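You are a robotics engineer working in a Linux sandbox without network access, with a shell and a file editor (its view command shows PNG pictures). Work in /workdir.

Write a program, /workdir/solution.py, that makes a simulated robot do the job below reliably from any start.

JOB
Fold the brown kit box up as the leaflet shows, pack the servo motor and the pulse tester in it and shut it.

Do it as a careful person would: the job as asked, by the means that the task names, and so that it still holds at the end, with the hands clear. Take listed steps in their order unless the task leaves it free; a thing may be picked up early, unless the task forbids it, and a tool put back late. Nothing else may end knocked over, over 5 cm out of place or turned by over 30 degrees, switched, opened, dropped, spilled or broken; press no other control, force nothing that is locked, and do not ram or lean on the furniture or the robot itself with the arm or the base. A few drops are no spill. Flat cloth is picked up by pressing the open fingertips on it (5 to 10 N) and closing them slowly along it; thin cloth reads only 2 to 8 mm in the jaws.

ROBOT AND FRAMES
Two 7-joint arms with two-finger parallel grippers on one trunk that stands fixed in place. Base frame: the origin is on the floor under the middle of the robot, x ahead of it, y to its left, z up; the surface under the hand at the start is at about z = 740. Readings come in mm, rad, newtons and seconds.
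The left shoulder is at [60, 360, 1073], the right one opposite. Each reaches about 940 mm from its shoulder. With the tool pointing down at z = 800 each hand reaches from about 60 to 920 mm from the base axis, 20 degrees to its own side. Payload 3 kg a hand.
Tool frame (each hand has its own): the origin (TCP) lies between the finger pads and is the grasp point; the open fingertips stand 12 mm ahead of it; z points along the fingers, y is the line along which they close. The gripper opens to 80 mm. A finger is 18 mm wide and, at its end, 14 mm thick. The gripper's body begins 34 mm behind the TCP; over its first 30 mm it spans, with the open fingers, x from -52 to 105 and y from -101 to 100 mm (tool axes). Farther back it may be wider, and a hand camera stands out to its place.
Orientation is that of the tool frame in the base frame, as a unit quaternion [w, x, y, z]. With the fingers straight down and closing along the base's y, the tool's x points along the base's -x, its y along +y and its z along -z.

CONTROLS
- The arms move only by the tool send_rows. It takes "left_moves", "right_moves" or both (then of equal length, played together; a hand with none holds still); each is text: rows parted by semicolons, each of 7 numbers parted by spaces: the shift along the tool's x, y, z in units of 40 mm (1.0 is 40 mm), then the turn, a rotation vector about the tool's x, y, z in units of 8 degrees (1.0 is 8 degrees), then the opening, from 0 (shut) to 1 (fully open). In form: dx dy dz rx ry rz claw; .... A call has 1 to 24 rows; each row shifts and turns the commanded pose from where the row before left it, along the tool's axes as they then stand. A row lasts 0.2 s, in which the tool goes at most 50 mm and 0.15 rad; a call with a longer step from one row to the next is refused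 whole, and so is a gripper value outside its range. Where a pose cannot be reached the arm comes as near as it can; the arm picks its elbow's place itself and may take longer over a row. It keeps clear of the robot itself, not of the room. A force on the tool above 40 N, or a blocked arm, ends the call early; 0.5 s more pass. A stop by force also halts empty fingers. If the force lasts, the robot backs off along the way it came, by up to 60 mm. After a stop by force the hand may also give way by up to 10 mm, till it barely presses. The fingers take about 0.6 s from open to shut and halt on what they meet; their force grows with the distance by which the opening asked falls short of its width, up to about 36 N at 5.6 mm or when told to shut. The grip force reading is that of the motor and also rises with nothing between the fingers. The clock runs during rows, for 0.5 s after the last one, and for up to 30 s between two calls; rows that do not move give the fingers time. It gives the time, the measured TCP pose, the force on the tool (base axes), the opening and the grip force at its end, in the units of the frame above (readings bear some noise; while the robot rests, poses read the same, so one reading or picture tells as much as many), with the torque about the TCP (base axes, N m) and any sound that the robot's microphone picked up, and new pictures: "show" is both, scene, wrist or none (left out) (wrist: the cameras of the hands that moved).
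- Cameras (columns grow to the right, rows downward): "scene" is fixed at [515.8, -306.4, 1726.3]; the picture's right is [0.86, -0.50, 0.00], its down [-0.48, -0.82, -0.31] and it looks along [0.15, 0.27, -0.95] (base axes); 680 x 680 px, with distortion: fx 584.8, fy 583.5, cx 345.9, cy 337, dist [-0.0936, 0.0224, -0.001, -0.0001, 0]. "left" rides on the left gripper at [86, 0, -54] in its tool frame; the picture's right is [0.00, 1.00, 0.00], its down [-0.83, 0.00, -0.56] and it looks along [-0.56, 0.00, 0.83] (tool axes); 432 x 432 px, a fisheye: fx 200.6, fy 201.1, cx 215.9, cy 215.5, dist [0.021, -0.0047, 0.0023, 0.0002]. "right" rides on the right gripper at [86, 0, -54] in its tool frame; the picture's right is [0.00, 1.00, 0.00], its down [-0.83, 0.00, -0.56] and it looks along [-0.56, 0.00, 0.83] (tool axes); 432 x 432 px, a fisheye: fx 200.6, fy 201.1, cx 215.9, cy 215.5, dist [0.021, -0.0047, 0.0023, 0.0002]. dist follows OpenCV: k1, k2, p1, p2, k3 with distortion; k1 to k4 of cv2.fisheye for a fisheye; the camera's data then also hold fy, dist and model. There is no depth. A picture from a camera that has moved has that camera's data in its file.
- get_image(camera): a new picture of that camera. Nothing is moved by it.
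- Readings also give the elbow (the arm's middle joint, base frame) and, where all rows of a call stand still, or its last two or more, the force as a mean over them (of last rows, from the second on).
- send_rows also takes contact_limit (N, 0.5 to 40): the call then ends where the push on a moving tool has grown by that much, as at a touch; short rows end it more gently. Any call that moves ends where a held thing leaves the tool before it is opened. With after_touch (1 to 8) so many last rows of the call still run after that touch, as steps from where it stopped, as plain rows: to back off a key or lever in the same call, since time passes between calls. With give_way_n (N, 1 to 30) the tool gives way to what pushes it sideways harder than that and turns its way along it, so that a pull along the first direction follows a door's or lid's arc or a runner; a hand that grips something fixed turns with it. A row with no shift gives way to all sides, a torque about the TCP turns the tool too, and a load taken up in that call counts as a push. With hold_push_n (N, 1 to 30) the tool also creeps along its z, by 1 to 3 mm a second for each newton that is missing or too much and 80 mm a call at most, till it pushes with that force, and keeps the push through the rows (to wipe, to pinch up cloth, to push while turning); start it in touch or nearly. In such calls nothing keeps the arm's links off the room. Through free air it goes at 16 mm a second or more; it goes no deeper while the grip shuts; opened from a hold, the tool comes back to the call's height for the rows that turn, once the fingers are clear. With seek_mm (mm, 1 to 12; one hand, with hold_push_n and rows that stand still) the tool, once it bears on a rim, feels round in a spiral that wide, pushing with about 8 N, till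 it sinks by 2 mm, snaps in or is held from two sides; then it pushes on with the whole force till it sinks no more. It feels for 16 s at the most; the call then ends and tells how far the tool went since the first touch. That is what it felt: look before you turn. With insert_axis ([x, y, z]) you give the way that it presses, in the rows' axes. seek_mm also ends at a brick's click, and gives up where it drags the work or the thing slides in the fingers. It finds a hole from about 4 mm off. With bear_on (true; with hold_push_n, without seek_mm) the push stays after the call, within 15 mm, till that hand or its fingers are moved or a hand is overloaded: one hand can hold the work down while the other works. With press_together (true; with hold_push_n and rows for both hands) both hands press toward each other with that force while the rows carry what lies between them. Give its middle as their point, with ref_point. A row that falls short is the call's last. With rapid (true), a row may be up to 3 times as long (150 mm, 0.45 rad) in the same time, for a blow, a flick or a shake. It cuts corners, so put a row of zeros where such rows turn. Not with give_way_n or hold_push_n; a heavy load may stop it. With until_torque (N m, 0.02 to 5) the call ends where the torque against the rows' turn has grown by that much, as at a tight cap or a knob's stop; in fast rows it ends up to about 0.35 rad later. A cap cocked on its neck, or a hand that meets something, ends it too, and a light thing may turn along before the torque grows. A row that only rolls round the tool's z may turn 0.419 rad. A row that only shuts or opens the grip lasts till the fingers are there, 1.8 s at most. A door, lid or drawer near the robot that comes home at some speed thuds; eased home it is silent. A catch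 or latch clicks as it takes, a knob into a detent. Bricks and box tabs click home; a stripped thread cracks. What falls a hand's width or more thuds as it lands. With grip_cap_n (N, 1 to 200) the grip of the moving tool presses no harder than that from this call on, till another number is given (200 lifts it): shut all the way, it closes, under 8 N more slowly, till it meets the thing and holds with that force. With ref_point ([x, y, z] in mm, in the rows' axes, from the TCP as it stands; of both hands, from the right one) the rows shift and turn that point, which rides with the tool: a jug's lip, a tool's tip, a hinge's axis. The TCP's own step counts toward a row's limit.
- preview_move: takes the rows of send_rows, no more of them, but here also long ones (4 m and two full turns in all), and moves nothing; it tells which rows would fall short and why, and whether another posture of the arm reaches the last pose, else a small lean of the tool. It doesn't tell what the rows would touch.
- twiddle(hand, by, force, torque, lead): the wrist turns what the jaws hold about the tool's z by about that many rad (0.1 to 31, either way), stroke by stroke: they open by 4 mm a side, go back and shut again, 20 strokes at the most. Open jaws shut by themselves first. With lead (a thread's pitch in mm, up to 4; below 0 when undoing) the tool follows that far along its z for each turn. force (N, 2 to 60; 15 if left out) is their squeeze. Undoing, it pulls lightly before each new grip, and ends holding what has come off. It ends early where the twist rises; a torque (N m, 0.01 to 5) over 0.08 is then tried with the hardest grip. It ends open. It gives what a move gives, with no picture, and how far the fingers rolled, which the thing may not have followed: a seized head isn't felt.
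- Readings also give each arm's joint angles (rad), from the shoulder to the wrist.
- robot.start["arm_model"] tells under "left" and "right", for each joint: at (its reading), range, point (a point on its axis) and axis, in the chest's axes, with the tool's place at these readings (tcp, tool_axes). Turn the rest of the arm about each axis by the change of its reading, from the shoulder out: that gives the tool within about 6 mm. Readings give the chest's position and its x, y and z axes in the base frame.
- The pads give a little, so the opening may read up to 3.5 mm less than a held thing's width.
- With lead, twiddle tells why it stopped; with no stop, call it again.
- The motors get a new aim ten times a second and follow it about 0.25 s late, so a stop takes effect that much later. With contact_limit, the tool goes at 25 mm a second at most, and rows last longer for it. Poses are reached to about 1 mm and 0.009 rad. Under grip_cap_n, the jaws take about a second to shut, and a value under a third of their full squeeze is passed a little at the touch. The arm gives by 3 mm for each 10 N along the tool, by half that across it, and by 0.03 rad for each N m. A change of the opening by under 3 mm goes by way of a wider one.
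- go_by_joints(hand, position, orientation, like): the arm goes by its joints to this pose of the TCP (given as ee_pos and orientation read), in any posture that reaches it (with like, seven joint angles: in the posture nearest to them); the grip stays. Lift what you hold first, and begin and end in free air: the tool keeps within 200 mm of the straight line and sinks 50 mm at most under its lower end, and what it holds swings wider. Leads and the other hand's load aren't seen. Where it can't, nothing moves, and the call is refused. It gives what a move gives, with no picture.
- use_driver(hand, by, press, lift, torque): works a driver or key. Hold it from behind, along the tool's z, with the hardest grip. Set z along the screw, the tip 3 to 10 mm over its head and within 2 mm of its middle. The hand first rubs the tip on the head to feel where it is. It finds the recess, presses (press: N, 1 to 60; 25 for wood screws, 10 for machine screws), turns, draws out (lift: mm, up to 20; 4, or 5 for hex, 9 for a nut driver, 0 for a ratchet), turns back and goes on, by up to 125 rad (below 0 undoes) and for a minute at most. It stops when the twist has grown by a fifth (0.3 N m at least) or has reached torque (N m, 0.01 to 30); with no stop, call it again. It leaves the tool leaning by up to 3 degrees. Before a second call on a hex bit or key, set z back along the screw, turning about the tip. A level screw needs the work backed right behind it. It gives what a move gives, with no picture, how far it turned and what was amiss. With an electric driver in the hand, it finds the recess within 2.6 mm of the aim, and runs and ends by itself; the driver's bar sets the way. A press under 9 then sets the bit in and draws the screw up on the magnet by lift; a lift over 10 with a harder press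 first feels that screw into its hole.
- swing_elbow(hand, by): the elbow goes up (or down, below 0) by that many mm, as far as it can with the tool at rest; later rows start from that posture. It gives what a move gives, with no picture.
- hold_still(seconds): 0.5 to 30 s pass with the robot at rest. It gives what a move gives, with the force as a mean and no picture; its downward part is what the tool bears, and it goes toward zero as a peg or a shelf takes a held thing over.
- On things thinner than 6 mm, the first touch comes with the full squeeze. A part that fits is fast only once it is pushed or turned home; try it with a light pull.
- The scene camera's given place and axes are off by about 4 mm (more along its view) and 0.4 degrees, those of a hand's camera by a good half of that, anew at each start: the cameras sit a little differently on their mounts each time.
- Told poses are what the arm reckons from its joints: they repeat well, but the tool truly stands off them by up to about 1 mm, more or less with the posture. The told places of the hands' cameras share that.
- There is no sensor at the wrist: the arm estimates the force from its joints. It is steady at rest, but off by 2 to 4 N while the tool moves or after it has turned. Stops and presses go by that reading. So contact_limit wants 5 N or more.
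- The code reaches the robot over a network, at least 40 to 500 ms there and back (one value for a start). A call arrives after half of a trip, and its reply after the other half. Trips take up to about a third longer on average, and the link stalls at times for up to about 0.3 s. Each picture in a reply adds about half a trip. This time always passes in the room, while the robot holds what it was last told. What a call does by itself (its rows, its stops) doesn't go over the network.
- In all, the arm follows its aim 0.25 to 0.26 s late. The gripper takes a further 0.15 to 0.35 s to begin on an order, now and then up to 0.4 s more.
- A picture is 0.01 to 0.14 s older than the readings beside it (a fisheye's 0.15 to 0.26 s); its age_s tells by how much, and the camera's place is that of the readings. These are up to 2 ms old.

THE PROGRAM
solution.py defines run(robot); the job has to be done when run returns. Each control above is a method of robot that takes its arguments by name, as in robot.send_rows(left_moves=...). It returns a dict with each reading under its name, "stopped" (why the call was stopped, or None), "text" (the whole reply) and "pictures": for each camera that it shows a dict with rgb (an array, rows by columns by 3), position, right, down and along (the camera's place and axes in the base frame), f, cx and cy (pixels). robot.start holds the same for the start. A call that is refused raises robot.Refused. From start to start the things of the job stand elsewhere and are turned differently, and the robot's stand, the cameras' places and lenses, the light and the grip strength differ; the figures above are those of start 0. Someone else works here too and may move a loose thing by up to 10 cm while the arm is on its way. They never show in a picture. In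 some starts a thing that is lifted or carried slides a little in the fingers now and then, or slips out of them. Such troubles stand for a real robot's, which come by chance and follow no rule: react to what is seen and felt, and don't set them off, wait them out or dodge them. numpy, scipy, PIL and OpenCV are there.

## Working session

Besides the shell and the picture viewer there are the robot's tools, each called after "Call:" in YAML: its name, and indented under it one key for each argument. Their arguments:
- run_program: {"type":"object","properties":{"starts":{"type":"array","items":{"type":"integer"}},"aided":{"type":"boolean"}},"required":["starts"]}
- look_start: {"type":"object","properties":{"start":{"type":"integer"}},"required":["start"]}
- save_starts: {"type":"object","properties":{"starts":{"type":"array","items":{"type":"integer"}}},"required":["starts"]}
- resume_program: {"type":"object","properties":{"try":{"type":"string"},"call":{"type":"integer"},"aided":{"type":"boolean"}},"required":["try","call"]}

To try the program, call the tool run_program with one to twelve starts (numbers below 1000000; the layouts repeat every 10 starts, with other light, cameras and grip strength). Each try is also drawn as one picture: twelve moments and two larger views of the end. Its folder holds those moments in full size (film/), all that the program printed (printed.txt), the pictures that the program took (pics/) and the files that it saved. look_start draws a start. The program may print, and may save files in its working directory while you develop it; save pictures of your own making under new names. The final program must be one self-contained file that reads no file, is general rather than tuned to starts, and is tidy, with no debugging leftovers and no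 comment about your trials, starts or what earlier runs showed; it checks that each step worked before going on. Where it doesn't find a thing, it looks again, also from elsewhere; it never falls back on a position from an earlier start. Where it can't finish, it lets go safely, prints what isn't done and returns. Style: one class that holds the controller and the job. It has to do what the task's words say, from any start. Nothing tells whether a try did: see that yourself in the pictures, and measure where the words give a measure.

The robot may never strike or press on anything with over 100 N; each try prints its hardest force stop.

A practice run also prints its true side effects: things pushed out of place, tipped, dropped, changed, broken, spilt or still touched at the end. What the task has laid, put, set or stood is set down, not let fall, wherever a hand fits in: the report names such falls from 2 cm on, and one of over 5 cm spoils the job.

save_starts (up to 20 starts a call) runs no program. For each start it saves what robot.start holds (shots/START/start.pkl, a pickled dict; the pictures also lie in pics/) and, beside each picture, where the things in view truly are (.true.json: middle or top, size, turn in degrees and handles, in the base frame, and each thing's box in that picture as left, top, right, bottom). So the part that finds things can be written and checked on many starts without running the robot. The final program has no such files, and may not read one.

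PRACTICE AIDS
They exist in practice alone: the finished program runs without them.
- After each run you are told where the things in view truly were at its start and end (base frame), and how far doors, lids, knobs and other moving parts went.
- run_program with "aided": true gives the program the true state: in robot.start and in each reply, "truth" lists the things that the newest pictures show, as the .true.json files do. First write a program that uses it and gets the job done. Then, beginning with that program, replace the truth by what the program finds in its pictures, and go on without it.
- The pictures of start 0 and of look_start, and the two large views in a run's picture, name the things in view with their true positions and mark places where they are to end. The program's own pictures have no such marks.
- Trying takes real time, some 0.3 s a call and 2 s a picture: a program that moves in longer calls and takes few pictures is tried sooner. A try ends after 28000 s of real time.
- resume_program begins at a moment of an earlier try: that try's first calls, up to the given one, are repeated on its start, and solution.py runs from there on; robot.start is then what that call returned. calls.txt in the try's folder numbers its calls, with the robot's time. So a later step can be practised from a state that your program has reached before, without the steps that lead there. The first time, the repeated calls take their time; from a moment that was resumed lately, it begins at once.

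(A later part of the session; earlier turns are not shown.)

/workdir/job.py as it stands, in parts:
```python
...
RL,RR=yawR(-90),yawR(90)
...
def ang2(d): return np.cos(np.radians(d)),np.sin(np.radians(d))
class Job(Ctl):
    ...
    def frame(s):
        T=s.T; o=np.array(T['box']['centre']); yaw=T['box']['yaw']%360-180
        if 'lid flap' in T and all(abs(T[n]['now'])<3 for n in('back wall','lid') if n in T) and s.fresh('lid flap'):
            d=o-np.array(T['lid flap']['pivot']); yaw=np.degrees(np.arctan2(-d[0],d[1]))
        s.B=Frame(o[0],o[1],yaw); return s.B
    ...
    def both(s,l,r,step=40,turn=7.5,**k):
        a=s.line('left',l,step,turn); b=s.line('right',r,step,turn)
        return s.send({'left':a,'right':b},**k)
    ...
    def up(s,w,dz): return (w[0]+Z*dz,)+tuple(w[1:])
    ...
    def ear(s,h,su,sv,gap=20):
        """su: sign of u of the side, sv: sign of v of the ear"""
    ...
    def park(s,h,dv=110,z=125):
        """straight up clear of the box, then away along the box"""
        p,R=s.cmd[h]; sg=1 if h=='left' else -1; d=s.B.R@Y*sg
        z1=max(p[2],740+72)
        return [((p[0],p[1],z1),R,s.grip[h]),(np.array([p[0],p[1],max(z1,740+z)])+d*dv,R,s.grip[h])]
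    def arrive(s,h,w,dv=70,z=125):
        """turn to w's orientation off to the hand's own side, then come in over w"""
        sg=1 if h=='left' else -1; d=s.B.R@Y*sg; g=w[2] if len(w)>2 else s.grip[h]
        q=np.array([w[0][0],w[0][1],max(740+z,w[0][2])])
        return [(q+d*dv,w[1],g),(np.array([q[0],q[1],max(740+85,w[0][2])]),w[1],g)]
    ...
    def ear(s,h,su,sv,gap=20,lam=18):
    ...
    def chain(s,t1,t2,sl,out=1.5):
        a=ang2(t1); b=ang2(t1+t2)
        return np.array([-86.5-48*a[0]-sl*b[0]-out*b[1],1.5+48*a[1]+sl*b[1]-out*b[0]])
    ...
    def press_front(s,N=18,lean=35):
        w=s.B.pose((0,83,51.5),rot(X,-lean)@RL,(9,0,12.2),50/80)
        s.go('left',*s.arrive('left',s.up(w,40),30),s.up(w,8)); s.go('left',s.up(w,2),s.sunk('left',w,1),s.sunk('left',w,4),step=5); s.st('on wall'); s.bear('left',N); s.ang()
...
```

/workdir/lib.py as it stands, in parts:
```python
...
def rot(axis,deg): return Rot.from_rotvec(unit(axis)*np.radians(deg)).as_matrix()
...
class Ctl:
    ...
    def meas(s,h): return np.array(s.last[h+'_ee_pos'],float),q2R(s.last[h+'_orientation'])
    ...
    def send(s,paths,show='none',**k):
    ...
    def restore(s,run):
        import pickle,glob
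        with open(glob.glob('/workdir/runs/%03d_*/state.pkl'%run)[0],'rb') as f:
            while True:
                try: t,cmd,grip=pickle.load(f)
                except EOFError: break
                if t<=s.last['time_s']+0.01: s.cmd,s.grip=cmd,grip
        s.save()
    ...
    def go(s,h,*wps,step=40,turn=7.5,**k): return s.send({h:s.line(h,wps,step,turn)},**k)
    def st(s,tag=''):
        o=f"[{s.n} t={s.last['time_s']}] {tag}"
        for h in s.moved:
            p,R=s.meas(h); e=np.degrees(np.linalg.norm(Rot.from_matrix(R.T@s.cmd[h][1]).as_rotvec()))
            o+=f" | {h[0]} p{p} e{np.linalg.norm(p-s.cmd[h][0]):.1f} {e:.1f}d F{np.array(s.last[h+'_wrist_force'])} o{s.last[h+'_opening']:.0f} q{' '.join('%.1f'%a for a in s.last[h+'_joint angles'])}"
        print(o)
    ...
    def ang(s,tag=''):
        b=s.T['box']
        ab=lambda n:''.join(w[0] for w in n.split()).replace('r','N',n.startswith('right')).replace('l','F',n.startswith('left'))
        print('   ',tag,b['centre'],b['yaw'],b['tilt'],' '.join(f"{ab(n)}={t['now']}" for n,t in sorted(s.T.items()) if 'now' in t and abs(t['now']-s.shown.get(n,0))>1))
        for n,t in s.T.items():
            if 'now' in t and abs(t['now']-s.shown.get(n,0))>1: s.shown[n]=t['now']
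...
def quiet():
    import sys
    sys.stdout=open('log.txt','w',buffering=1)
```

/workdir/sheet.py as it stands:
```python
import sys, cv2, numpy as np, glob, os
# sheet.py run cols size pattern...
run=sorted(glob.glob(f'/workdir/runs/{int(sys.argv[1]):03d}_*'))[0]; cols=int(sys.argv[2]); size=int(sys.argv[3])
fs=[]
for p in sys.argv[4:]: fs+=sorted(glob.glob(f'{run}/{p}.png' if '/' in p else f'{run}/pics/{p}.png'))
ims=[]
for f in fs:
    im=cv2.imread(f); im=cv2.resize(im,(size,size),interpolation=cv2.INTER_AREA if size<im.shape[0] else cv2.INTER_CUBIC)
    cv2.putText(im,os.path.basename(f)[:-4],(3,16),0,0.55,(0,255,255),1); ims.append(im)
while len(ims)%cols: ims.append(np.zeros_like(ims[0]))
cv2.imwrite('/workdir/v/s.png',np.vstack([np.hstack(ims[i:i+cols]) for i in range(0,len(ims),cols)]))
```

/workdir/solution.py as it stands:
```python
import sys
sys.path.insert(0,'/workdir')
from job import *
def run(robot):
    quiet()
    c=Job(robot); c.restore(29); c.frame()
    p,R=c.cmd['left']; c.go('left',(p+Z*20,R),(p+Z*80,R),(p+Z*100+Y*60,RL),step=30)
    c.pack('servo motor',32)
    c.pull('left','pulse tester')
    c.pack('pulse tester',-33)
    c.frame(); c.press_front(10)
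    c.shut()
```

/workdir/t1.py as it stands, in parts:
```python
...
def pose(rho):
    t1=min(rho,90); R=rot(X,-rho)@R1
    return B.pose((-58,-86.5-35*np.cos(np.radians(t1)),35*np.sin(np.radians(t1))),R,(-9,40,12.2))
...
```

```bash
cd /workdir; for r in 008 009 010 011 012 013 014 015 016 017 018 019 020 021 022 023 024 025 026 027 028 029; do d=$(ls -d runs/${r}_* 2>/dev/null); echo "== $d"; tail -n +5 $d/solution.py | cut -c1-250; done
```

```text
== runs/008_start0
    quiet()
    c=Ctl(robot); B=Frame(680,-113,-2.7)
    R=yawR(0)
    c.go('right',B.pose((145,-35,60),R,g=1),B.pose((145,-35,10),R))
    c.go('right',B.pose((145,-35,0.5),R),step=4); c.st('down')
    c.go('right',B.pose((138.5-48,-35,0.5),R),step=6); c.st('push'); c.ang()
    B=true_frame(c)
    if B.o[0]>645: return
    RL=yawR(-90); RR=rot(Y,-25)@yawR(90)   # right: tool y = -u
    tp=(0,40,12); V=-55
    c.go('right',B.pose((145,-35,60),R),B.pose((-150,V,60),RR,tp))
    c.go('left',B.pose((0,70,120),RL,g=1),B.pose((0,70,12),RL))
    c.go('left',B.pose((0,70,-9),RL),step=6); c.st('press')
    c.go('right',B.pose((-145,V,-15),RR,tp),B.pose((-122,V,-15),RR,tp),step=15,show='wrist'); c.st('down'); c.ang()
    def arc(a,r):
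        a=np.radians(a); return B.pose((-81.5-r*np.cos(a),V,1.5+r*np.sin(a)),RR,tp)
    a0=-15
    for top in(5,15,30,60,90,120,150):
        r=40 if top<40 else 36
        c.go('right',*[arc(a,r) for a in np.linspace(a0,top,int((top-a0)/10)+2)]); c.st(top); c.ang()
        if c.T['right side']['now']<3: return
        a0=max(-15,top-75)
        c.go('right',*[arc(a,r) for a in np.linspace(top,a0,5)]); c.st('rel'); c.ang()
    robot.hold_still(seconds=5); c.pic('right'); c.ang()
== runs/009_start0
    quiet()
    c=Ctl(robot); B=Frame(634,-112,-2.4); c.st(); c.ang()
    RL=yawR(-90); RR=rot(Y,-25)@yawR(90); tp=(0,40,12); V=-55
    c.go('left',B.pose((0,70,10),RL),B.pose((40,70,10),RL),B.pose((40,70,-7),RL),step=10); c.st('press')
    def arc(a,r=38):
        R=rot(Y,-25+max(0,a-100)*0.15)@yawR(90)
        a=np.radians(a); return B.pose((-81.5-r*np.cos(a)-1.5*np.sin(a),V,1.5+r*np.sin(a)-1.5*np.cos(a)),R,tp)
    a0=20
    for top,hold in((90,0),(90,10),(130,0),(150,0),(170,0),(170,0),(176,6)):
        r=c.go('right',*[arc(a) for a in np.linspace(a0,top,int((top-a0)/12)+2)]); c.st(top); c.ang()
        if r['stopped']: return
        if hold: c.last=robot.hold_still(seconds=hold); c.st('held')
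        a0=top*0.55-25
        c.go('right',*[arc(a) for a in np.linspace(top,a0,7)]); c.st('rel'); c.ang()
    for i in range(2):
        c.note(robot.hold_still(seconds=5)); c.ang()
== runs/010_start0
    quiet()
    c=Ctl(robot); B=Frame(634,-112,-2.4); c.cmd['left']=(np.array([634.4,-41,743]),rot(Z,-2)@yawR(-90)); c.st(); c.ang()
    RL=yawR(-90); RR=rot(Y,-25)@yawR(90); tp=(0,40,12); V=-55
    c.go('left',B.pose((0,70,10),RL),B.pose((40,70,10),RL),B.pose((40,70,-7),RL),step=10); c.st('press')
    def arc(a,r=38):
        R=rot(Y,-25+max(0,a-100)*0.15)@yawR(90)
        a=np.radians(a); return B.pose((-81.5-r*np.cos(a)-1.5*np.sin(a),V,1.5+r*np.sin(a)-1.5*np.cos(a)),R,tp)
    a0=20
    for top,hold in((90,0),(90,10),(130,0),(150,0),(170,0),(170,0),(176,6)):
        r=c.go('right',*[arc(a) for a in np.linspace(a0,top,int((top-a0)/12)+2)]); c.st(top); c.ang()
        if r['stopped']: return
        if hold: c.last=robot.hold_still(seconds=hold); c.st('held')
        a0=top*0.55-25
        c.go('right',*[arc(a) for a in np.linspace(top,a0,7)]); c.st('rel'); c.ang()
    for i in range(2):
        c.note(robot.hold_still(seconds=5)); c.ang()
== runs/011_start0
def lift(c,h,B,hinge,e,L,R0,name,N=24,cap=12,top=50,gap=2.5):
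    """hinge: box point on the hinge, e: outward direction, L: panel length"""
    hinge=np.array(hinge,float); e=np.array(e,float)
    sg=np.sign((R0@Y)@e); ax=np.cross(e,Z)      # turning about ax raises the outer finger
    T=12
    dB=80-gap-L
    def pose(tilt,g,press,z=3):
        p,R=B.pose(hinge-e*(dB+T)+Z*z,rot(ax,tilt)@R0,(0,-sg*(g/2+T),12.2))
        rad=p-SH[h]; rad[2]=0
        return p-press*(0.5*Z+0.2*unit(rad)),R
    c.go(h,pose(-2,80,0,70)+(1,),pose(-2,80,0,10)+(1,))
    c.go(h,pose(-2,80,0)+(1,),pose(-0.7,80,N)+(1,),step=4); c.st('press'); c.ang()
    c.go(h,pose(-0.7,80-gap,N)+(0,),grip_cap_n=cap); c.st('squeeze'); c.ang(); print(c.last[h+'_gripper_force'],c.last[h+'_torque'])
    def at(th):
        a=np.radians(th); dx=dB+T+L*np.cos(a); dz=L*np.sin(a)-2
        return pose(np.degrees(np.arctan2(dz,dx))+1.2,np.hypot(dx,dz)-T,N)+(0,)
    for a,b in((0,12),(12,28),(28,top)):
        c.go(h,*[at(t) for t in np.linspace(a,b,5)[1:]]); c.st(b); c.ang()
        if c.T[name]['now']<2 and b>20: break
    p,R=c.cmd[h]
    c.go(h,(p,R,1),(p,R,1),(p,R,1),(p+Z*60-B.R@e*-10,R,1),step=20,grip_cap_n=200); c.st('off'); c.ang()
def run(robot):
    quiet()
    c=Ctl(robot); B=Frame(680,-113,-2.7)
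    lift(c,'right',B,(-81.5,-20,0),(-1,0,0),48,yawR(90),'right side')
    B=true_frame(c)
    lift(c,'right',B,(81.5,-40,0),(1,0,0),48,yawR(90),'left side',cap=9)
== runs/012_start0
    quiet()
    c=Job(robot)
    c.cage(Frame(580,-113,0))
    f=c.far(81.5,48,-28,58,-58,143,'left side')
    c.sweep('right',f,34,90)
    c.sweep('right',f,90,120)
    c.sweep('right',lambda t:f(t,25),120,145,hold=2,show='both')
    c.sweep('right',lambda t:f(t,25),145,70)
    p,R=c.cmd['right']; c.go('right',(p+(8,0,60),R),show='both'); c.st('off'); c.ang()
== runs/013_start0
    quiet()
    c=Job(robot); c.restore(12); c.B=Frame(581,-113,0); c.E=36
    f=lambda th,ph=25: c.scoop_pose((81.5,-58,1.5),X,48,RR,th,ph,12,push=2)
    c.sweep('right',f,120,155,hold=2)
    c.sweep('right',f,155,70)
    p,R=c.cmd['right']; c.go('right',(p+(8,0,60),R)); c.st('off'); c.ang()
    c.frame()
    f=c.near(81.5,48,-62,c.hold('left',5,97,yawR(-180),80))
    c.sweep('right',f,0,90)
    c.sweep('right',f,90,155,hold=2,show='both')
    c.sweep('right',f,155,70)
    p,R=c.cmd['right']; c.go('right',(p+(-8,0,60),R)); c.st('off'); c.ang()
    c.frame()
    c.ear('right',-1,-1); c.ear('right',1,-1); c.pic('right'); c.ang()
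    c.frame()
    a,b=c.hold('right',0,-58,RR,80)
    w=c.B.pose((0,140,110),RL,g=1)
    c.both(c.above('left',w),a); c.go('right',*b,step=6,show='both'); c.st('held'); c.ang()
    c.frame()
    c.ear('left',1,1); c.ear('left',-1,1); c.pic('left'); c.ang()
== runs/014_start0
    quiet()
    c=Job(robot); c.restore(13); c.E=36
    c.frame()
    try: f=c.near(81.5,48,-62,c.hold('left',5,97,yawR(-180),80))
    finally: print(c.last['text'][:1500])
== runs/015_start0
    quiet()
    c=Job(robot); c.restore(13); c.E=36
    c.frame()
    f=c.near(81.5,48,-62,c.hold('left',5,97,yawR(-180),80))
    c.sweep('right',f,0,90)
    c.sweep('right',f,90,152,hold=2,show='both')
    c.sweep('right',f,152,70)
    p,R=c.cmd['right']; c.go('right',(p+(-8,0,60),R)); c.st('off'); c.ang()
    c.frame()
    c.ear('right',-1,-1); c.ear('right',1,-1); c.pic('right'); c.ang()
    c.frame()
    a,b=c.hold('right',0,-58,RR,80)
    w=c.B.pose((40,170,110),RL,g=1)
    c.both(c.park('left'),c.park('right',40))
    c.both([w],a); c.go('right',*b,step=6,show='both'); c.st('held'); c.ang()
    c.frame()
    c.ear('left',1,1); c.ear('left',-1,1); c.pic('left'); c.ang()
== runs/016_start0
    quiet()
    c=Job(robot); c.restore(13); c.E=36
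    c.frame()
    f=c.near(81.5,48,-62,c.hold('left',5,97,yawR(-180),80))
    c.sweep('right',f,0,90)
    c.sweep('right',f,90,152,hold=2,show='both')
    c.sweep('right',f,152,70)
    p,R=c.cmd['right']; c.go('right',(p+(-8,0,60),R)); c.st('off'); c.ang()
    c.frame()
    c.ear('right',-1,-1); c.ear('right',1,-1); c.pic('right'); c.ang()
    c.frame()
    a,b=c.hold('right',0,-58,RR,80)
    w=c.B.pose((40,170,110),RL,g=1)
    c.both(c.park('left'),c.park('right',40))
    c.both([w],a); c.go('right',*b,step=6,show='both'); c.st('held'); c.bear('right'); c.ang()
    c.frame()
    c.ear('left',1,1); c.ear('left',-1,1); c.pic('left'); c.ang()
== runs/017_start0
    quiet()
    c=Job(robot); c.restore(16); c.E=36
    c.frame()
    c.ear('right',-1,-1); c.ear('right',1,-1); c.pic('right'); c.ang()
    c.frame()
    a,b=c.hold('right',0,-58,RR,80)
    w=c.B.pose((40,170,110),RL,g=1)
    c.both(c.park('left'),c.park('right',40))
    c.both([w],a); c.go('right',*b,step=6,show='both'); c.st('held'); c.bear('right'); c.ang()
    c.frame()
    c.ear('left',1,1); c.ear('left',-1,1); c.pic('left'); c.ang()
== runs/018_start0
    quiet()
    c=Job(robot); c.restore(16); c.E=36
    c.frame(); c.st()
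    c.go('right',*c.park('right',30)); c.st(); c.elbow('right')
    c.ear('right',-1,-1); c.ear('right',1,-1); c.pic('right'); c.ang(); print(c.last['right_elbow'])
    c.frame()
    a,b=c.hold('right',0,-58,RR,80)
    w=c.B.pose((40,170,110),RL,g=1)
    c.both(c.park('left'),c.park('right',40)); c.elbow('left')
    c.both([w],a); c.go('right',*b,step=6,show='both'); c.st('held'); c.bear('right'); c.ang()
    c.frame()
    c.ear('left',1,1); c.ear('left',-1,1); c.pic('left'); c.ang()
== runs/019_start0
    quiet()
    c=Job(robot); c.restore(18); c.E=36
    c.frame()
    w=c.front_pose(0,push=-10)
    c.go('left',*c.park('left',60),*c.arrive('left',w,10),c.up(w,30)); c.go('left',w,step=10,show='both'); c.st('ready'); c.ang()
    for a,b in((0,20),(20,45),(45,70),(70,100),(100,130),(130,170)):
        c.sweep('left',c.front_pose,a,b,show='both' if b in(100,170) else 'none')
    c.sweep('left',c.front_pose,170,100)
    c.sweep('left',c.front_pose,100,50,show='both')
== runs/020_start0
    quiet()
    c=Job(robot); c.restore(19); c.E=36
    c.frame()
    w=c.roll_pose(100,dv=60)
    p,R=c.cmd['left']
    c.go('left',(p+(0,25,10),R),(p+(0,40,70),R),c.up(w,40),c.up(w,-6)); c.st('ready'); c.ang()
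    c.go('left',c.roll_pose(100),step=15); c.st('100'); c.ang()
    for a,b in((100,160),(160,200),(200,230),(230,255),(255,270)):
        c.sweep('left',c.roll_pose,a,b,show='both' if b in(200,) else 'none')
    w=c.roll_pose(270,g=0); c.go('left',w,w,w,w,show='both'); c.st('squeezed'); c.ang(); print(c.last['left_gripper_force'])
    w=c.roll_pose(270,g=.4); c.go('left',w,w,w,c.up(w,70),show='both'); c.st('off'); c.ang()
== runs/021_start0
    quiet()
    c=Job(robot); c.restore(20); c.E=36
    c.cmd['left']=c.meas('left'); c.B=Frame(580,-113,0)
    c.sweep('left',c.roll_pose,250,270)
    w=c.roll_pose(270,g=0); c.go('left',w,w,w,w,show='both'); c.st('squeezed'); c.ang(); print(c.last['left_gripper_force'],c.last.keys())
    w=c.roll_pose(270,g=.4); c.go('left',w,w,w,c.up(w,70),show='both'); c.st('off'); c.ang()
    c.go('right',*c.park('right'),show='both'); c.pic('left'); c.ang()
== runs/022_start0
    quiet()
    c=Job(robot); c.restore(21); c.E=36
    c.cmd['left']=c.meas('left'); c.B=Frame(580,-113,0)
    P=lambda z,g: c.B.pose((40,83,z),yawR(0),(0,0,12.2),g/80)
    c.go('left',P(19,10.5),P(19,10.5),P(9,10.5),step=5); c.st('9'); c.ang()
    for z in(6,4,2,0):
        c.go('left',P(z,10.5),step=5); c.st(z); c.ang()
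        if c.last['left_wrist_force'][2]>20: break
    c.go('left',P(z,0),P(z,0),P(z,0),show='wrist'); c.st('squeezed'); c.ang()
    c.go('left',P(z,30),P(z,30),P(z,30),P(12,30),step=5); c.st('open'); c.ang()
    c.go('left',P(90,30),show='both'); c.st('off'); c.ang()
== runs/023_start0
    quiet()
    c=Job(robot); c.restore(22); c.E=36
    c.B=Frame(580,-113,0)
    P=lambda z,g: c.B.pose((40,83,z),yawR(0),(0,0,12.2),g/80)
    for z in(-3,-6,-9):
        c.go('left',P(z,0),step=5); c.st(z); c.ang()
        if c.last['left_wrist_force'][2]>29: break
    for cap in(15,8,4):
        c.go('left',P(z,0),P(z,0),grip_cap_n=cap); c.st(f'cap{cap}'); c.ang()
    c.pic('left')
    c.go('left',P(z,30),P(z,30),P(z,30),grip_cap_n=200); c.st('open'); c.ang()
    c.go('left',P(12,30),step=5); c.st('open'); c.ang()
    c.go('left',P(90,30),show='both'); c.st('off'); c.ang()
== runs/024_start0
    quiet()
    c=Job(robot); c.restore(23)
    c.frame(); c.go('right',*c.park('right',140))
    c.drag(Frame(572,-25,0))
    f=c.far(77,39.5,-23,-153,-258,lean=15)
    c.sweep('right',f,38,120)
    c.sweep('right',lambda t:f(t,np.interp(t,[120,175],[18,6])),120,175,hold=2,show='both')
    c.sweep('right',lambda t:f(t,np.interp(t,[120,175],[18,6])),175,85)
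    c.frame()
    f=c.near(77,39.5,-262,c.hold('left',12,-160,RL,40),lean=15)
    c.sweep('right',f,0,120)
    c.sweep('right',lambda t:f(t,np.interp(t,[120,175],[25,6])),120,175,hold=2,show='both')
    c.sweep('right',lambda t:f(t,np.interp(t,[120,175],[25,6])),175,85)
    c.frame()
    w=c.flap_pose(0,push=-10)
    c.go('right',*c.park('right',60),*c.arrive('right',w,10),c.up(w,30)); c.go('right',w,step=10); c.st('ready'); c.ang()
    c.sweep('right',c.flap_pose,0,100,show='both')
    c.sweep('right',c.flap_pose,100,45,show='both')
== runs/025_start0
    quiet()
    c=Job(robot); c.restore(24); c.cmd['right']=c.meas('right'); c.frame()
    f=c.far(77,39.5,-23,-153,-258,lean=15)
    c.sweep('right',f,38,120)
    c.sweep('right',lambda t:f(t,np.interp(t,[120,175],[18,6])),120,175,hold=2,show='both')
    c.sweep('right',lambda t:f(t,np.interp(t,[120,175],[18,6])),175,85)
    c.frame()
    f=c.near(77,39.5,-262,c.hold('left',12,-160,RL,40),lean=15)
    c.sweep('right',f,0,120)
    c.sweep('right',lambda t:f(t,np.interp(t,[120,175],[25,6])),120,175,hold=2,show='both')
    c.sweep('right',lambda t:f(t,np.interp(t,[120,175],[25,6])),175,85)
    c.frame()
    w=c.flap_pose(0,push=-10)
    c.go('right',*c.park('right',60),*c.arrive('right',w,10),c.up(w,30)); c.go('right',w,step=10); c.st('ready'); c.ang()
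    c.sweep('right',c.flap_pose,0,100,show='both')
    c.sweep('right',c.flap_pose,100,45,show='both')
== runs/026_start0
    quiet()
    c=Job(robot); c.restore(25); c.frame()
    c.go('right',c.flap_pose(45,push=-25)); 
    c.both(c.park('left',150),c.park('right',30)); c.ang()
    c.pinch_front(Frame(645,-60,0)); c.frame()
    c.raise_back()
    P=lambda z,g: c.B.pose((0,83,z),yawR(0),(0,0,12.2),g/80)
    c.go('left',*[P(24,40)]*3,P(110,40),step=25,show='scene'); c.ang(); c.frame()
    c.pack('servo motor',32,5)
    c.pack('pulse tester',-32,5)
    c.go('left',*c.park('left',150),show='both'); c.ang()
== runs/027_start0
    quiet()
    c=Job(robot); c.restore(26); c.frame()
    c.raise_back()
    P=lambda z,g: c.B.pose((0,83,z),yawR(0),(0,0,12.2),g/80)
    c.go('left',*[P(24,40)]*3,P(110,40),step=25,show='scene'); c.ang(); c.frame()
    c.pack('servo motor',32,5)
    c.pack('pulse tester',-32,5)
    c.go('left',*c.park('left',150),show='both'); c.ang()
== runs/028_start0
    quiet()
    c=Job(robot); c.restore(26); c.frame()
    P=lambda z,g: c.B.pose((0,83,z),yawR(0),(0,0,12.2),g/80)
    c.go('left',*[P(24,40)]*3,P(110,40),step=25); c.frame()
    c.press_front()
    c.raise_back()
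== runs/029_start0
    quiet()
    c=Job(robot); c.restore(26); c.frame()
    c.ear('right',1,-1,gap=9)
    c.ear('right',-1,-1,gap=12)
    c.go('right',*c.park('right',150),show='scene'); c.ang()
    P=lambda z,g: c.B.pose((0,83,z),yawR(0),(0,0,12.2),g/80)
    c.go('left',*[P(24,40)]*3,P(110,40),step=25); c.frame()
    c.press_front()
    c.raise_back()
```

View /workdir/start0/pics/000_scene.png

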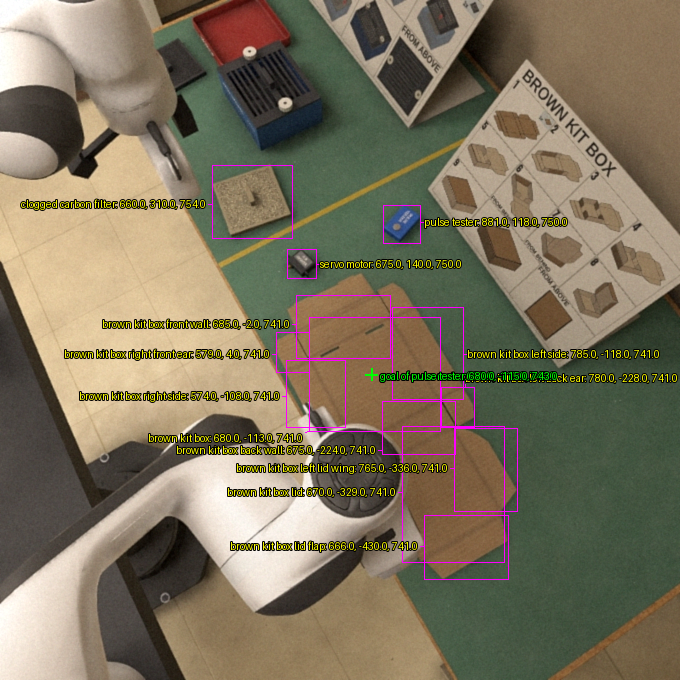

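```bash
cd /workdir; cat > mont.py <<'E'
import sys,cv2,numpy as np,glob
fs=sys.argv[3:]; cols=int(sys.argv[1]); size=int(sys.argv[2])
ims=[cv2.resize(cv2.imread(f),(size,size),interpolation=cv2.INTER_AREA) for f in fs]
while len(ims)%cols: ims.append(np.zeros_like(ims[0]))
cv2.imwrite('/workdir/v/s.png',np.vstack([np.hstack(ims[i:i+cols]) for i in range(0,len(ims),cols)]))
E
python3 mont.py 4 432 shots/{0,4,5,9}/pics/000_left.png shots/{0,4,5,9}/pics/000_right.png; cat shots/0/pics/000_right.true.json | python3 -c "
import json,sys
d=json.load(sys.stdin)
for t in d['things']: print(t)
print([k for k in d])"
```

```text
{'name': 'brown kit box', 'centre': [680.0, -113.0, 741.0], 'size': [163.0, 173.0, 3.0], 'yaw': 177.0, 'tilt': 0, 'foot_top_z': [740.0, 743.0], 'box': [249, 180, 346, 254]}
{'name': 'servo motor', 'centre': [675.0, 140.0, 750.0], 'size': [54.0, 42.0, 20.0], 'yaw': 103.0, 'tilt': 0, 'foot_top_z': [740.0, 760.0], 'box': [378, 212, 398, 232]}
{'name': 'brown kit box inside', 'top': [680.0, -115.0, 743.0], 'size': [136.0, 136.0], 'yaw': 177.0}
{'name': 'pulse tester', 'centre': [881.0, 118.0, 750.0], 'size': [64.0, 40.0, 21.0], 'yaw': -160.0, 'tilt': 0, 'foot_top_z': [740.0, 761.0], 'box': [341, 268, 359, 289]}
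{'name': 'brown kit box right back ear', 'centre': [569.0, -218.0, 741.0], 'handles': [[573.0, -239.0, 741.0]], 'moves': 'turns', 'axis': [-1.0, 0.04, 0.0], 'pivot': [570.0, -191.0, 741.0], 'now': 0.0, 'shut_open': [90.0, 0.0], 'box': [231, 152, 268, 179]}
{'name': 'brown kit box right lid wing', 'centre': [574.0, -328.0, 741.0], 'handles': [[561.0, -338.0, 741.0]], 'moves': 'turns', 'axis': [0.04, 1.0, 0.0], 'pivot': [593.0, -326.0, 741.0], 'now': 0.0, 'shut_open': [90.0, 0.0], 'box': [141, 155, 229, 183]}
{'name': 'brown kit box lid', 'centre': [670.0, -329.0, 741.0], 'moves': 'turns', 'axis': [-1.0, 0.04, 0.0], 'pivot': [674.0, -247.0, 741.0], 'now': 0.0, 'shut_open': [90.0, 0.0], 'box': [137, 176, 232, 250]}
{'name': 'brown kit box back wall', 'centre': [675.0, -224.0, 741.0], 'moves': 'turns', 'axis': [-1.0, 0.04, 0.0], 'pivot': [676.0, -199.0, 741.0], 'now': -0.0, 'shut_open': [90.0, 0.0], 'box': [226, 179, 262, 252]}
{'name': 'brown kit box right side', 'centre': [574.0, -108.0, 741.0], 'moves': 'turns', 'axis': [0.04, 1.0, 0.0], 'pivot': [598.0, -109.0, 741.0], 'now': 0.0, 'shut_open': [90.0, 0.0], 'box': [262, 153, 354, 188]}
{'name': 'brown kit box lid flap', 'centre': [666.0, -430.0, 741.0], 'handles': [[665.0, -442.0, 741.0]], 'moves': 'turns', 'axis': [-1.0, 0.04, 0.0], 'pivot': [666.0, -410.0, 741.0], 'now': 0.0, 'shut_open': [90.0, 0.0], 'box': [119, 181, 150, 245]}
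{'name': 'brown kit box left lid wing', 'centre': [765.0, -336.0, 741.0], 'handles': [[778.0, -348.0, 741.0]], 'moves': 'turns', 'axis': [-0.04, -1.0, 0.0], 'pivot': [747.0, -332.0, 741.0], 'now': 0.0, 'shut_open': [90.0, 0.0], 'box': [153, 246, 224, 262]}
{'name': 'brown kit box left back ear', 'centre': [780.0, -228.0, 741.0], 'handles': [[770.0, -248.0, 741.0]], 'moves': 'turns', 'axis': [-1.0, 0.04, 0.0], 'pivot': [782.0, -201.0, 741.0], 'now': 0.0, 'shut_open': [90.0, 0.0], 'box': [223, 252, 250, 267]}
{'name': 'clogged carbon filter', 'centre': [660.0, 310.0, 754.0], 'size': [120.0, 120.0, 29.0], 'yaw': -99.0, 'tilt': 0, 'foot_top_z': [740.0, 769.0], 'box': [403, 188, 442, 236]}
{'name': 'brown kit box right front ear', 'centre': [579.0, 4.0, 741.0], 'handles': [[584.0, 27.0, 741.0]], 'moves': 'turns', 'axis': [1.0, -0.04, 0.0], 'pivot': [577.0, -25.0, 741.0], 'now': -0.0, 'shut_open': [90.0, 0.0], 'box': [344, 164, 373, 190]}
{'name': 'brown kit box left side', 'centre': [785.0, -118.0, 741.0], 'moves': 'turns', 'axis': [-0.04, -1.0, 0.0], 'pivot': [761.0, -116.0, 741.0], 'now': 0.0, 'shut_open': [90.0, 0.0], 'box': [247, 249, 319, 269]}
{'name': 'brown kit box front wall', 'centre': [685.0, -2.0, 741.0], 'moves': 'turns', 'axis': [1.0, -0.04, 0.0], 'pivot': [683.0, -26.0, 741.0], 'now': -0.0, 'shut_open': [90.0, 0.0], 'box': [320, 186, 364, 253]}
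['time_s', 'things']
```

View /workdir/v/s.png

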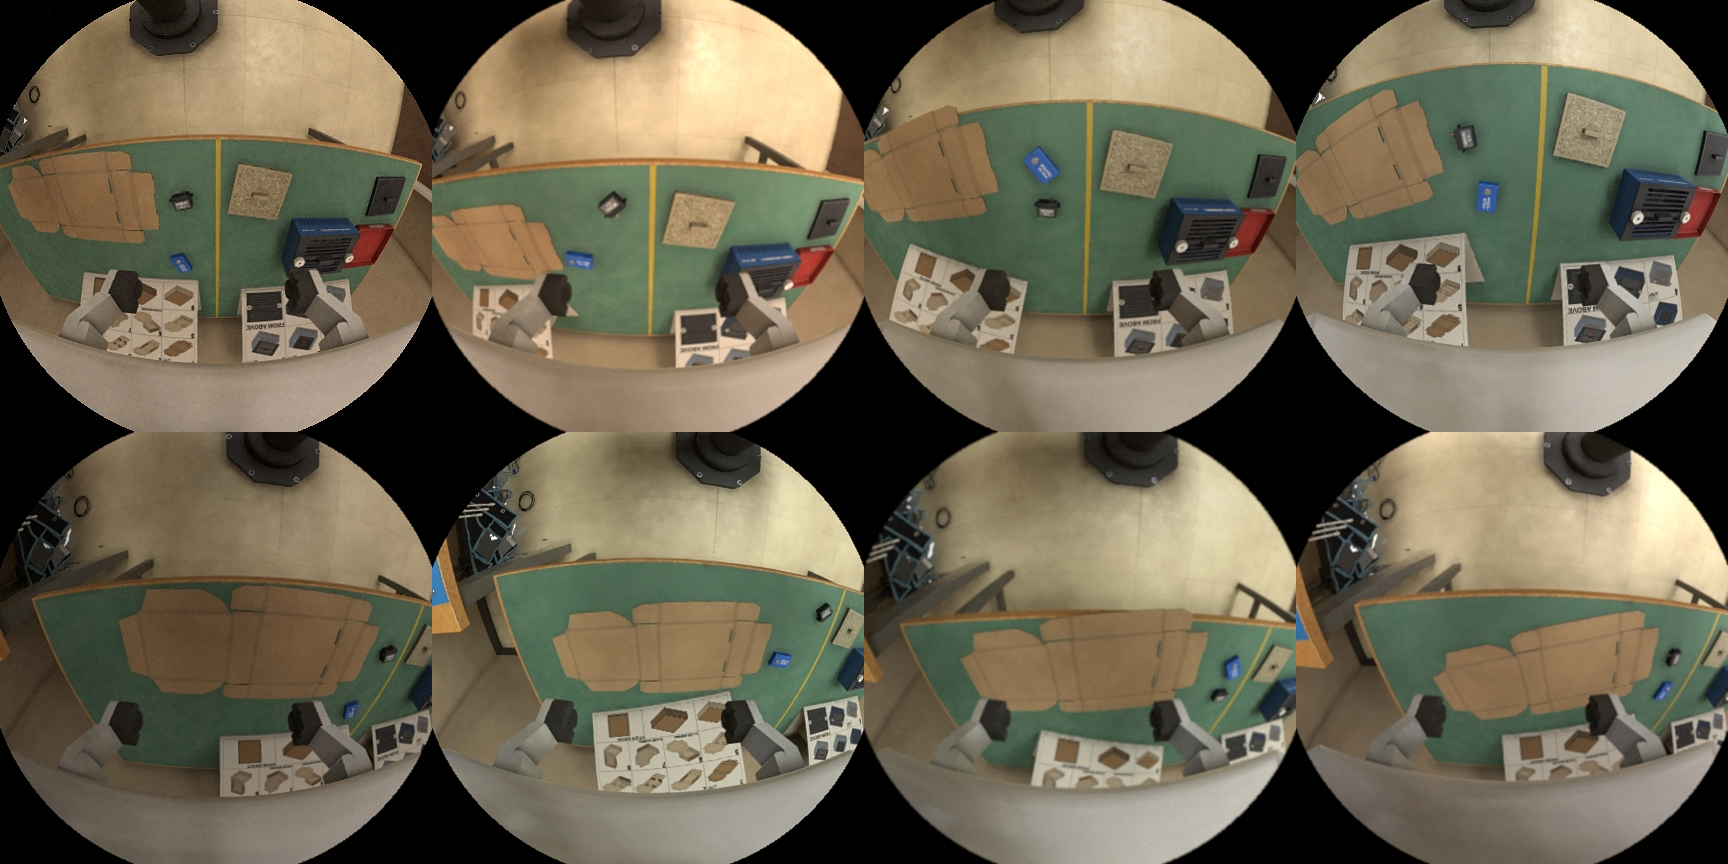

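```bash
cd /workdir; cat >> job.py <<'E'

    def raise_flat(s,u=-55):
        P=lambda v,z,lean: s.B.pose((u,v,z),rot(X,lean)@RR,(-9,0,12.2),0)
        w=P(-352,-6,25)
        s.go('right',*s.arrive('right',w,10),s.up(w,30)); s.go('right',w,P(-325,-6,25),step=10); s.st('under'); s.ang()
        def f(E):
            t1=np.interp(E,[0,60,135],[0,38,88]); v,z=s.chain(t1,E-t1,np.interp(E,[0,20,50,135],[190,190,180,184]))
            return P(v,z,np.interp(E,[0,40,80,135],[25,42,42,25]))
        for a,b in((0,60),(60,135)):
            s.send({'right':[f(E) for E in np.linspace(a,b,16)[1:]]},show='scene'); s.st('E %d'%b); s.ang()
        s.send({'right':[f(E) for E in np.linspace(135,45,16)[1:]]})
        s.go('right',P(-330,150,42),P(-340,230,10),show='scene'); s.st('left it'); s.ang()
    def flatten(s):
        def f(E,off=0):
            t1=np.interp(E,[0,8,54],[0,0,37]); v,z=s.chain(t1,E-t1,180,-1.5-off)
            return s.B.pose((0,v,z),RR,(9,0,12.2),.5)
        w=f(54,25)
        s.go('right',s.up(w,70),w); s.st('before'); s.ang()
        s.send({'right':[f(E) for E in np.linspace(54,0,14)]+[f(0)]*10},show='scene'); s.st('flat'); s.ang()
        s.send({'right':[f(E) for E in np.linspace(0,40,8)]},show='scene'); s.st('let go'); s.ang()
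E
cat > solution.py <<'E'
import sys
sys.path.insert(0,'/workdir')
from job import *
def run(robot):
    quiet()
    c=Job(robot); c.restore(24); c.cmd['right']=c.meas('right'); c.frame()
    c.press_front(15)
    c.ear('right',1,-1,gap=12)
    c.ear('right',-1,-1,gap=12)
    c.go('right',*c.park('right',150),show='scene'); c.ang(); c.frame()
    c.raise_flat()
    c.flatten()
    c.both(c.park('left',30),c.park('right',30),show='both'); c.ang()
E
sed -n 78,86p runs/024*/calls.txt | cut -c1-150
```

```text
78 188.2 s send_rows
79 189.6 s send_rows
80 192.2 s send_rows
81 194.1 s send_rows
82 196.1 s send_rows
83 198.7 s send_rows
84 201.3 s send_rows
85 203.0 s send_rows
86 207.5 s send_rows
```

Call:
resume_program:
  try: "024_start0"
  call: 84
  aided: true

```text
start 0: the program ran to its end; ended at 270 s after 22 calls; force stops 0; side effects: none; picture: runs/031_start0/film.png
truly, at the start (base frame, mm): brown kit box middle [680.0, -113.0, 741.0], turned 177.0 degrees; servo motor middle [675.0, 140.0, 750.0], turned 103.0 degrees; brown kit box inside top [680.0, -115.0, 743.0], turned 177.0 degrees; pulse tester middle [881.0, 118.0, 750.0], turned -160.0 degrees; brown kit box right back ear middle [569.0, -218.0, 741.0], turned to 0.0 degrees (shut 90.0, open 0.0); brown kit box right lid wing middle [574.0, -328.0, 741.0], turned to 0.0 degrees (shut 90.0, open 0.0); brown kit box lid middle [670.0, -329.0, 741.0], turned to 0.0 degrees (shut 90.0, open 0.0); brown kit box back wall middle [675.0, -224.0, 741.0], turned to -0.0 degrees (shut 90.0, open 0.0); brown kit box right side middle [574.0, -108.0, 741.0], turned to 0.0 degrees (shut 90.0, open 0.0); brown kit box lid flap middle [666.0, -430.0, 741.0], turned to 0.0 degrees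 (shut 90.0, open 0.0); brown kit box left lid wing middle [765.0, -336.0, 741.0], turned to 0.0 degrees (shut 90.0, open 0.0); brown kit box left back ear middle [780.0, -228.0, 741.0], turned to 0.0 degrees (shut 90.0, open 0.0); clogged carbon filter middle [660.0, 310.0, 754.0], turned -99.0 degrees; brown kit box right front ear middle [579.0, 4.0, 741.0], turned to -0.0 degrees (shut 90.0, open 0.0); brown kit box left side middle [785.0, -118.0, 741.0], turned to 0.0 degrees (shut 90.0, open 0.0); brown kit box front wall middle [685.0, -2.0, 741.0], turned to -0.0 degrees (shut 90.0, open 0.0)
truly, at the end (base frame, mm): brown kit box middle [575.0, -9.0, 742.0], turned -180.0 degrees; servo motor middle [675.0, 140.0, 750.0], turned 103.0 degrees; brown kit box inside top [575.0, -11.0, 743.0], turned -180.0 degrees; pulse tester middle [881.0, 118.0, 750.0], turned -160.0 degrees; brown kit box wall top middle [575.0, 74.0, 790.0], turned to 85.4 degrees (shut 90.0, open 0.0); brown kit box front wall middle [575.0, 77.0, 766.0], turned to 89.4 degrees (shut 90.0, open 0.0); brown kit box inner wall middle [575.0, 70.0, 766.0], turned to 93.7 degrees (shut 90.0, open 0.0); brown kit box lid flap middle [577.0, -327.0, 742.0], turned to -0.0 degrees (shut 90.0, open 0.0); brown kit box right side middle [494.0, -10.0, 766.0], turned to 90.6 degrees (shut 90.0, open 0.0); brown kit box left side middle [657.0, -9.0, 766.0], turned to 89.9 degrees (shut 90.0, open 0.0); brown kit box lid middle [576.0, -226.0, 742.0], turned to 0.2 degrees (shut 90.0, open 0.0); brown kit box right lid wing middle [481.0, -229.0, 741.0], turned to -0.0 degrees (shut 90.0, open 0.0); brown kit box left lid wing middle [672.0, -228.0, 742.0], turned to 0.0 degrees (shut 90.0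, open 0.0); brown kit box right back ear middle [521.0, -93.0, 765.0], turned to 89.9 degrees (shut 90.0, open 0.0); brown kit box left back ear middle [630.0, -93.0, 766.0], turned to 88.1 degrees (shut 90.0, open 0.0); brown kit box back wall middle [576.0, -120.0, 742.0], turned to -0.2 degrees (shut 90.0, open 0.0)
truly, parts that move: brown kit box right back ear turns from 90 (shut) to 0 (open) degrees: 0 at the start, 0 to 164.4 on the way, 89.9 at the end; brown kit box right lid wing turns from 90 (shut) to 0 (open) degrees: 0 at the start, 0 to 0 on the way, -0 at the end; brown kit box lid turns from 90 (shut) to 0 (open) degrees: 0 at the start, 0 to 0.3 on the way, 0.2 at the end; brown kit box back wall turns from 90 (shut) to 0 (open) degrees: -0 at the start, -0.3 to 0.1 on the way, -0.2 at the end; brown kit box right side turns from 90 (shut) to 0 (open) degrees: 0 at the start, 0 to 90.6 on the way, 90.6 at the end; brown kit box lid flap turns from 90 (shut) to 0 (open) degrees: 0 at the start, -0.9 to 0 on the way, -0 at the end; brown kit box left lid wing turns from 90 (shut) to 0 (open) degrees: 0 at the start, 0 to 0.1 on the way, 0 at the end; brown kit box left back ear turns from 90 (shut) to 0 (open) degrees: 0 at the start, 0 to 163 on the way, 88.1 at the end
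```

```bash
cd /workdir; cut -c1-200 runs/031*/log.txt; ls runs/031*/pics | grep png | tr '\n' ' '; python3 sheet.py 31 4 420 '*scene'
```

```text
[2 t=207.0] on wall | l p[572.7  56.3 806.8] e4.4 0.1d F[ 3.7  2.7 10.9] o50 q-0.7 1.2 1.1 2.1 -1.0 0.4 -0.7
[3 t=208.1] bear | l p[572.7  56.4 806.7] e5.9 0.2d F[ 6.4  2.1 14.9] o50 q-0.7 1.2 1.1 2.1 -1.0 0.4 -0.7
     [573.0, -26.0, 742.0] -180.0 0 fw=89.5 iw=97.3 Fbe=79.6 Fs=88.9 Nbe=79.6 Nfe=89.6 Ns=88.9 wt=81.7
[5 t=216.2] 90 | r p[ 644.  -122.5  762. ] e0.8 0.3d F[ 4.4 -1.4 -1.1] o50 q-0.7 1.3 1.1 1.8 -1.2 0.8 -0.7
     [573.0, -25.0, 742.0] -180.0 0 Fbe=89.5
[6 t=218.4] pinched | r p[649.2 -91.3 762. ] e1.3 0.2d F[ 2.7 -2.9 -1.6] o12 q-0.6 1.3 1.1 1.8 -1.2 0.8 -0.6
     [572.0, -25.0, 742.0] 180.0 0 Fbe=163.0 Fs=90.0
[7 t=221.1] ear | r p[ 646.7 -130.9  821.6] e0.3 0.2d F[ 2.5 -1.9 -2.5] o50 q-0.8 1.2 1.2 1.9 -1.1 0.9 -0.7
     [572.0, -25.0, 742.0] -180.0 0 Fbe=88.3
[9 t=228.9] 90 | r p[ 501.6 -121.7  761.5] e1.4 0.3d F[ 3.2 -1.7 -2.3] o50 q-0.8 1.0 1.0 2.3 -1.3 0.5 -0.4
     [572.0, -25.0, 742.0] -180.0 0 Nbe=90.1
[10 t=231.6] pinched | r p[496.2 -91.6 761.9] e1.0 0.2d F[ 3.8 -1.5 -0.2] o12 q-0.7 1.0 1.0 2.3 -1.3 0.5 -0.3
     [573.0, -24.0, 742.0] -179.0 0 Nbe=164.4 Ns=90.6
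[11 t=234.3] ear | r p[ 499.1 -130.3  821.9] e1.5 0.2d F[ 3.2 -3.4 -1. ] o50 q-0.9 0.9 1.1 2.4 -1.2 0.6 -0.5
     [573.0, -24.0, 742.0] -179.0 0 Nbe=90.0 wt=82.8
     [573.0, -24.0, 742.0] -179.0 0 iw=96.2
[14 t=241.1] under | r p[ 522.1 -363.6  741.9] e1.0 0.1d F[ 3.1 -1.8 -1.5] o0 q-1.4 1.2 1.0 2.3 -1.1 0.6 -1.1
     [574.0, -15.0, 742.0] -180.0 0 iw=93.7 wt=85.4
[15 t=245.0] E 60 | r p[ 520.8 -254.1  929.1] e1.5 0.4d F[ 3.7 -2.  -1.9] o0 q-1.5 1.2 1.5 2.5 -0.8 0.8 -1.1
     [575.0, -10.0, 742.0] -180.0 0 
[16 t=249.2] E 135 | r p[518.5   3.6 927.4] e1.3 0.0d F[ 3.4 -2.4 -1.7] o0 q-0.7 0.9 1.3 2.2 -0.8 0.6 -0.5
     [575.0, -10.0, 742.0] -180.0 0 
[18 t=255.8] left it | r p[ 523.  -374.9  980.5] e0.8 0.3d F[ 2.3 -2.8 -0.9] o0 q-1.7 0.9 1.7 2.4 -0.8 1.1 -1.0
     [575.0, -10.0, 742.0] -180.0 0 
[19 t=258.3] before | r p[ 575.9 -221.7  944.3] e2.5 0.3d F[ 2.9 -2.2  0.5] o40 q-1.1 0.7 1.4 2.2 -0.8 1.0 -0.7
     [575.0, -10.0, 742.0] -180.0 0 
[20 t=264.0] flat | r p[ 576.6 -328.4  756. ] e1.4 0.3d F[ 1.3 -2.7 -0.2] o40 q-1.0 0.9 0.9 2.2 -1.2 0.8 -0.7
     [575.0, -9.0, 742.0] -180.0 0 
[21 t=266.9] let go | r p[ 575.9 -279.7  891.3] e2.0 0.3d F[ 2.2 -2.   0.1] o40 q-1.1 0.7 1.3 2.2 -1.0 0.9 -0.8
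     [575.0, -9.0, 742.0] -180.0 0 
     [575.0, -9.0, 742.0] -180.0 0 
137_scene.png 140_scene.png 141_scene.png 143_scene.png 145_scene.png 146_scene.png 147_left.png 147_right.png 147_scene.png 
```

View /workdir/v/s.png

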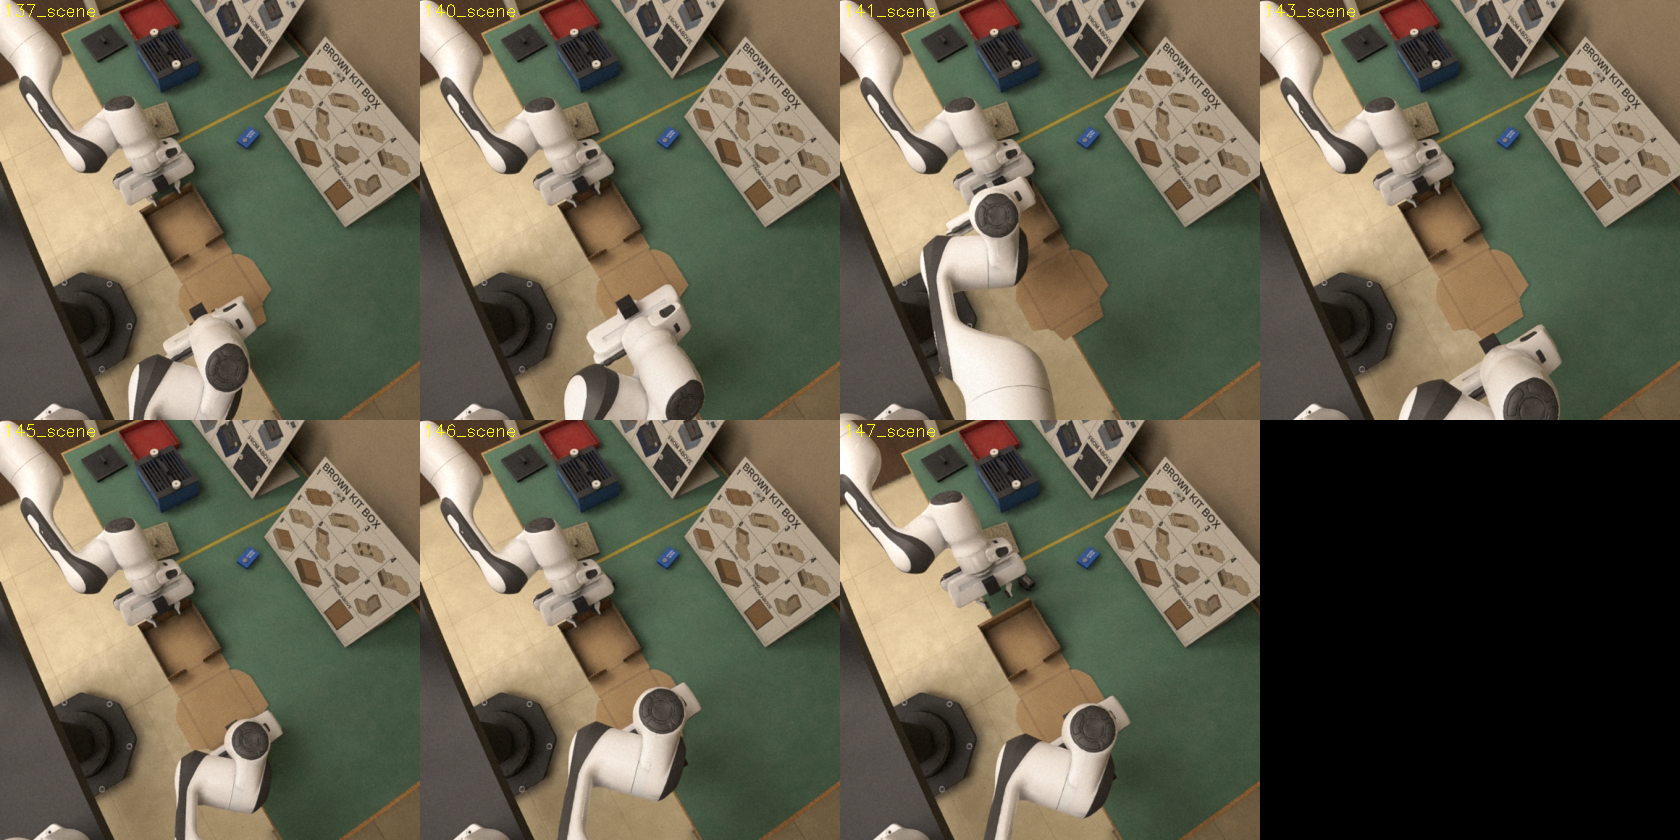

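```bash
cd /workdir; cat >> job.py <<'E'

    def raise_flat(s,u=-53):
        def f(E,push=2.5):
            lean=np.interp(E,[5,30,80,135],[25,42,42,25])
            t1=np.interp(E,[0,15,60,135],[0,13,38,88]); tip=s.chain(t1,E-t1,202.5)
            c,si=ang2(max(E,90-lean)); v,z=tip-np.interp(E,[0,30],[14,18])*np.array([-c,si])+push*np.array([si,c])
            return s.B.pose((u,v,z),rot(X,lean)@RR,(-9,-47,12.2),1)
        w=f(0,-10)
        s.go('right',*s.arrive('right',w,10),s.up(w,30)); s.go('right',w,f(0),step=10); s.st('under'); s.ang()
        for a,b in((0,20),(20,60),(60,135)):
            s.send({'right':[f(E) for E in np.linspace(a,b,int((b-a)/4))[1:]]},show='scene'); s.st('E %d'%b); s.ang()
        s.send({'right':[f(E) for E in np.linspace(135,42,20)[1:]]})
        p,R=s.cmd['right']
        s.go('right',(p+(0,-40,0),R),(p+(0,-50,90),RR),show='scene'); s.st('left it'); s.ang()
E
cat > solution.py <<'E'
import sys
sys.path.insert(0,'/workdir')
from job import *
def run(robot):
    quiet()
    c=Job(robot); c.restore(31); c.frame()
    c.raise_flat()
    c.flatten()
    c.both(c.park('left',30),c.park('right',30),show='both'); c.ang()
E
cat runs/031*/calls.txt | tail -24 | head -14; head -3 runs/031*/calls.txt
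```

```text
83 198.7 s send_rows
84 201.3 s send_rows
85 205.2 s send_rows
86 207.0 s send_rows
87 208.1 s send_rows
88 212.7 s send_rows
89 216.2 s send_rows
90 218.4 s send_rows
91 221.1 s send_rows
92 225.4 s send_rows
93 228.9 s send_rows
94 231.6 s send_rows
95 234.3 s send_rows
96 236.2 s send_rows
1 4.2 s send_rows
2 6.6 s send_rows
3 9.3 s send_rows
```

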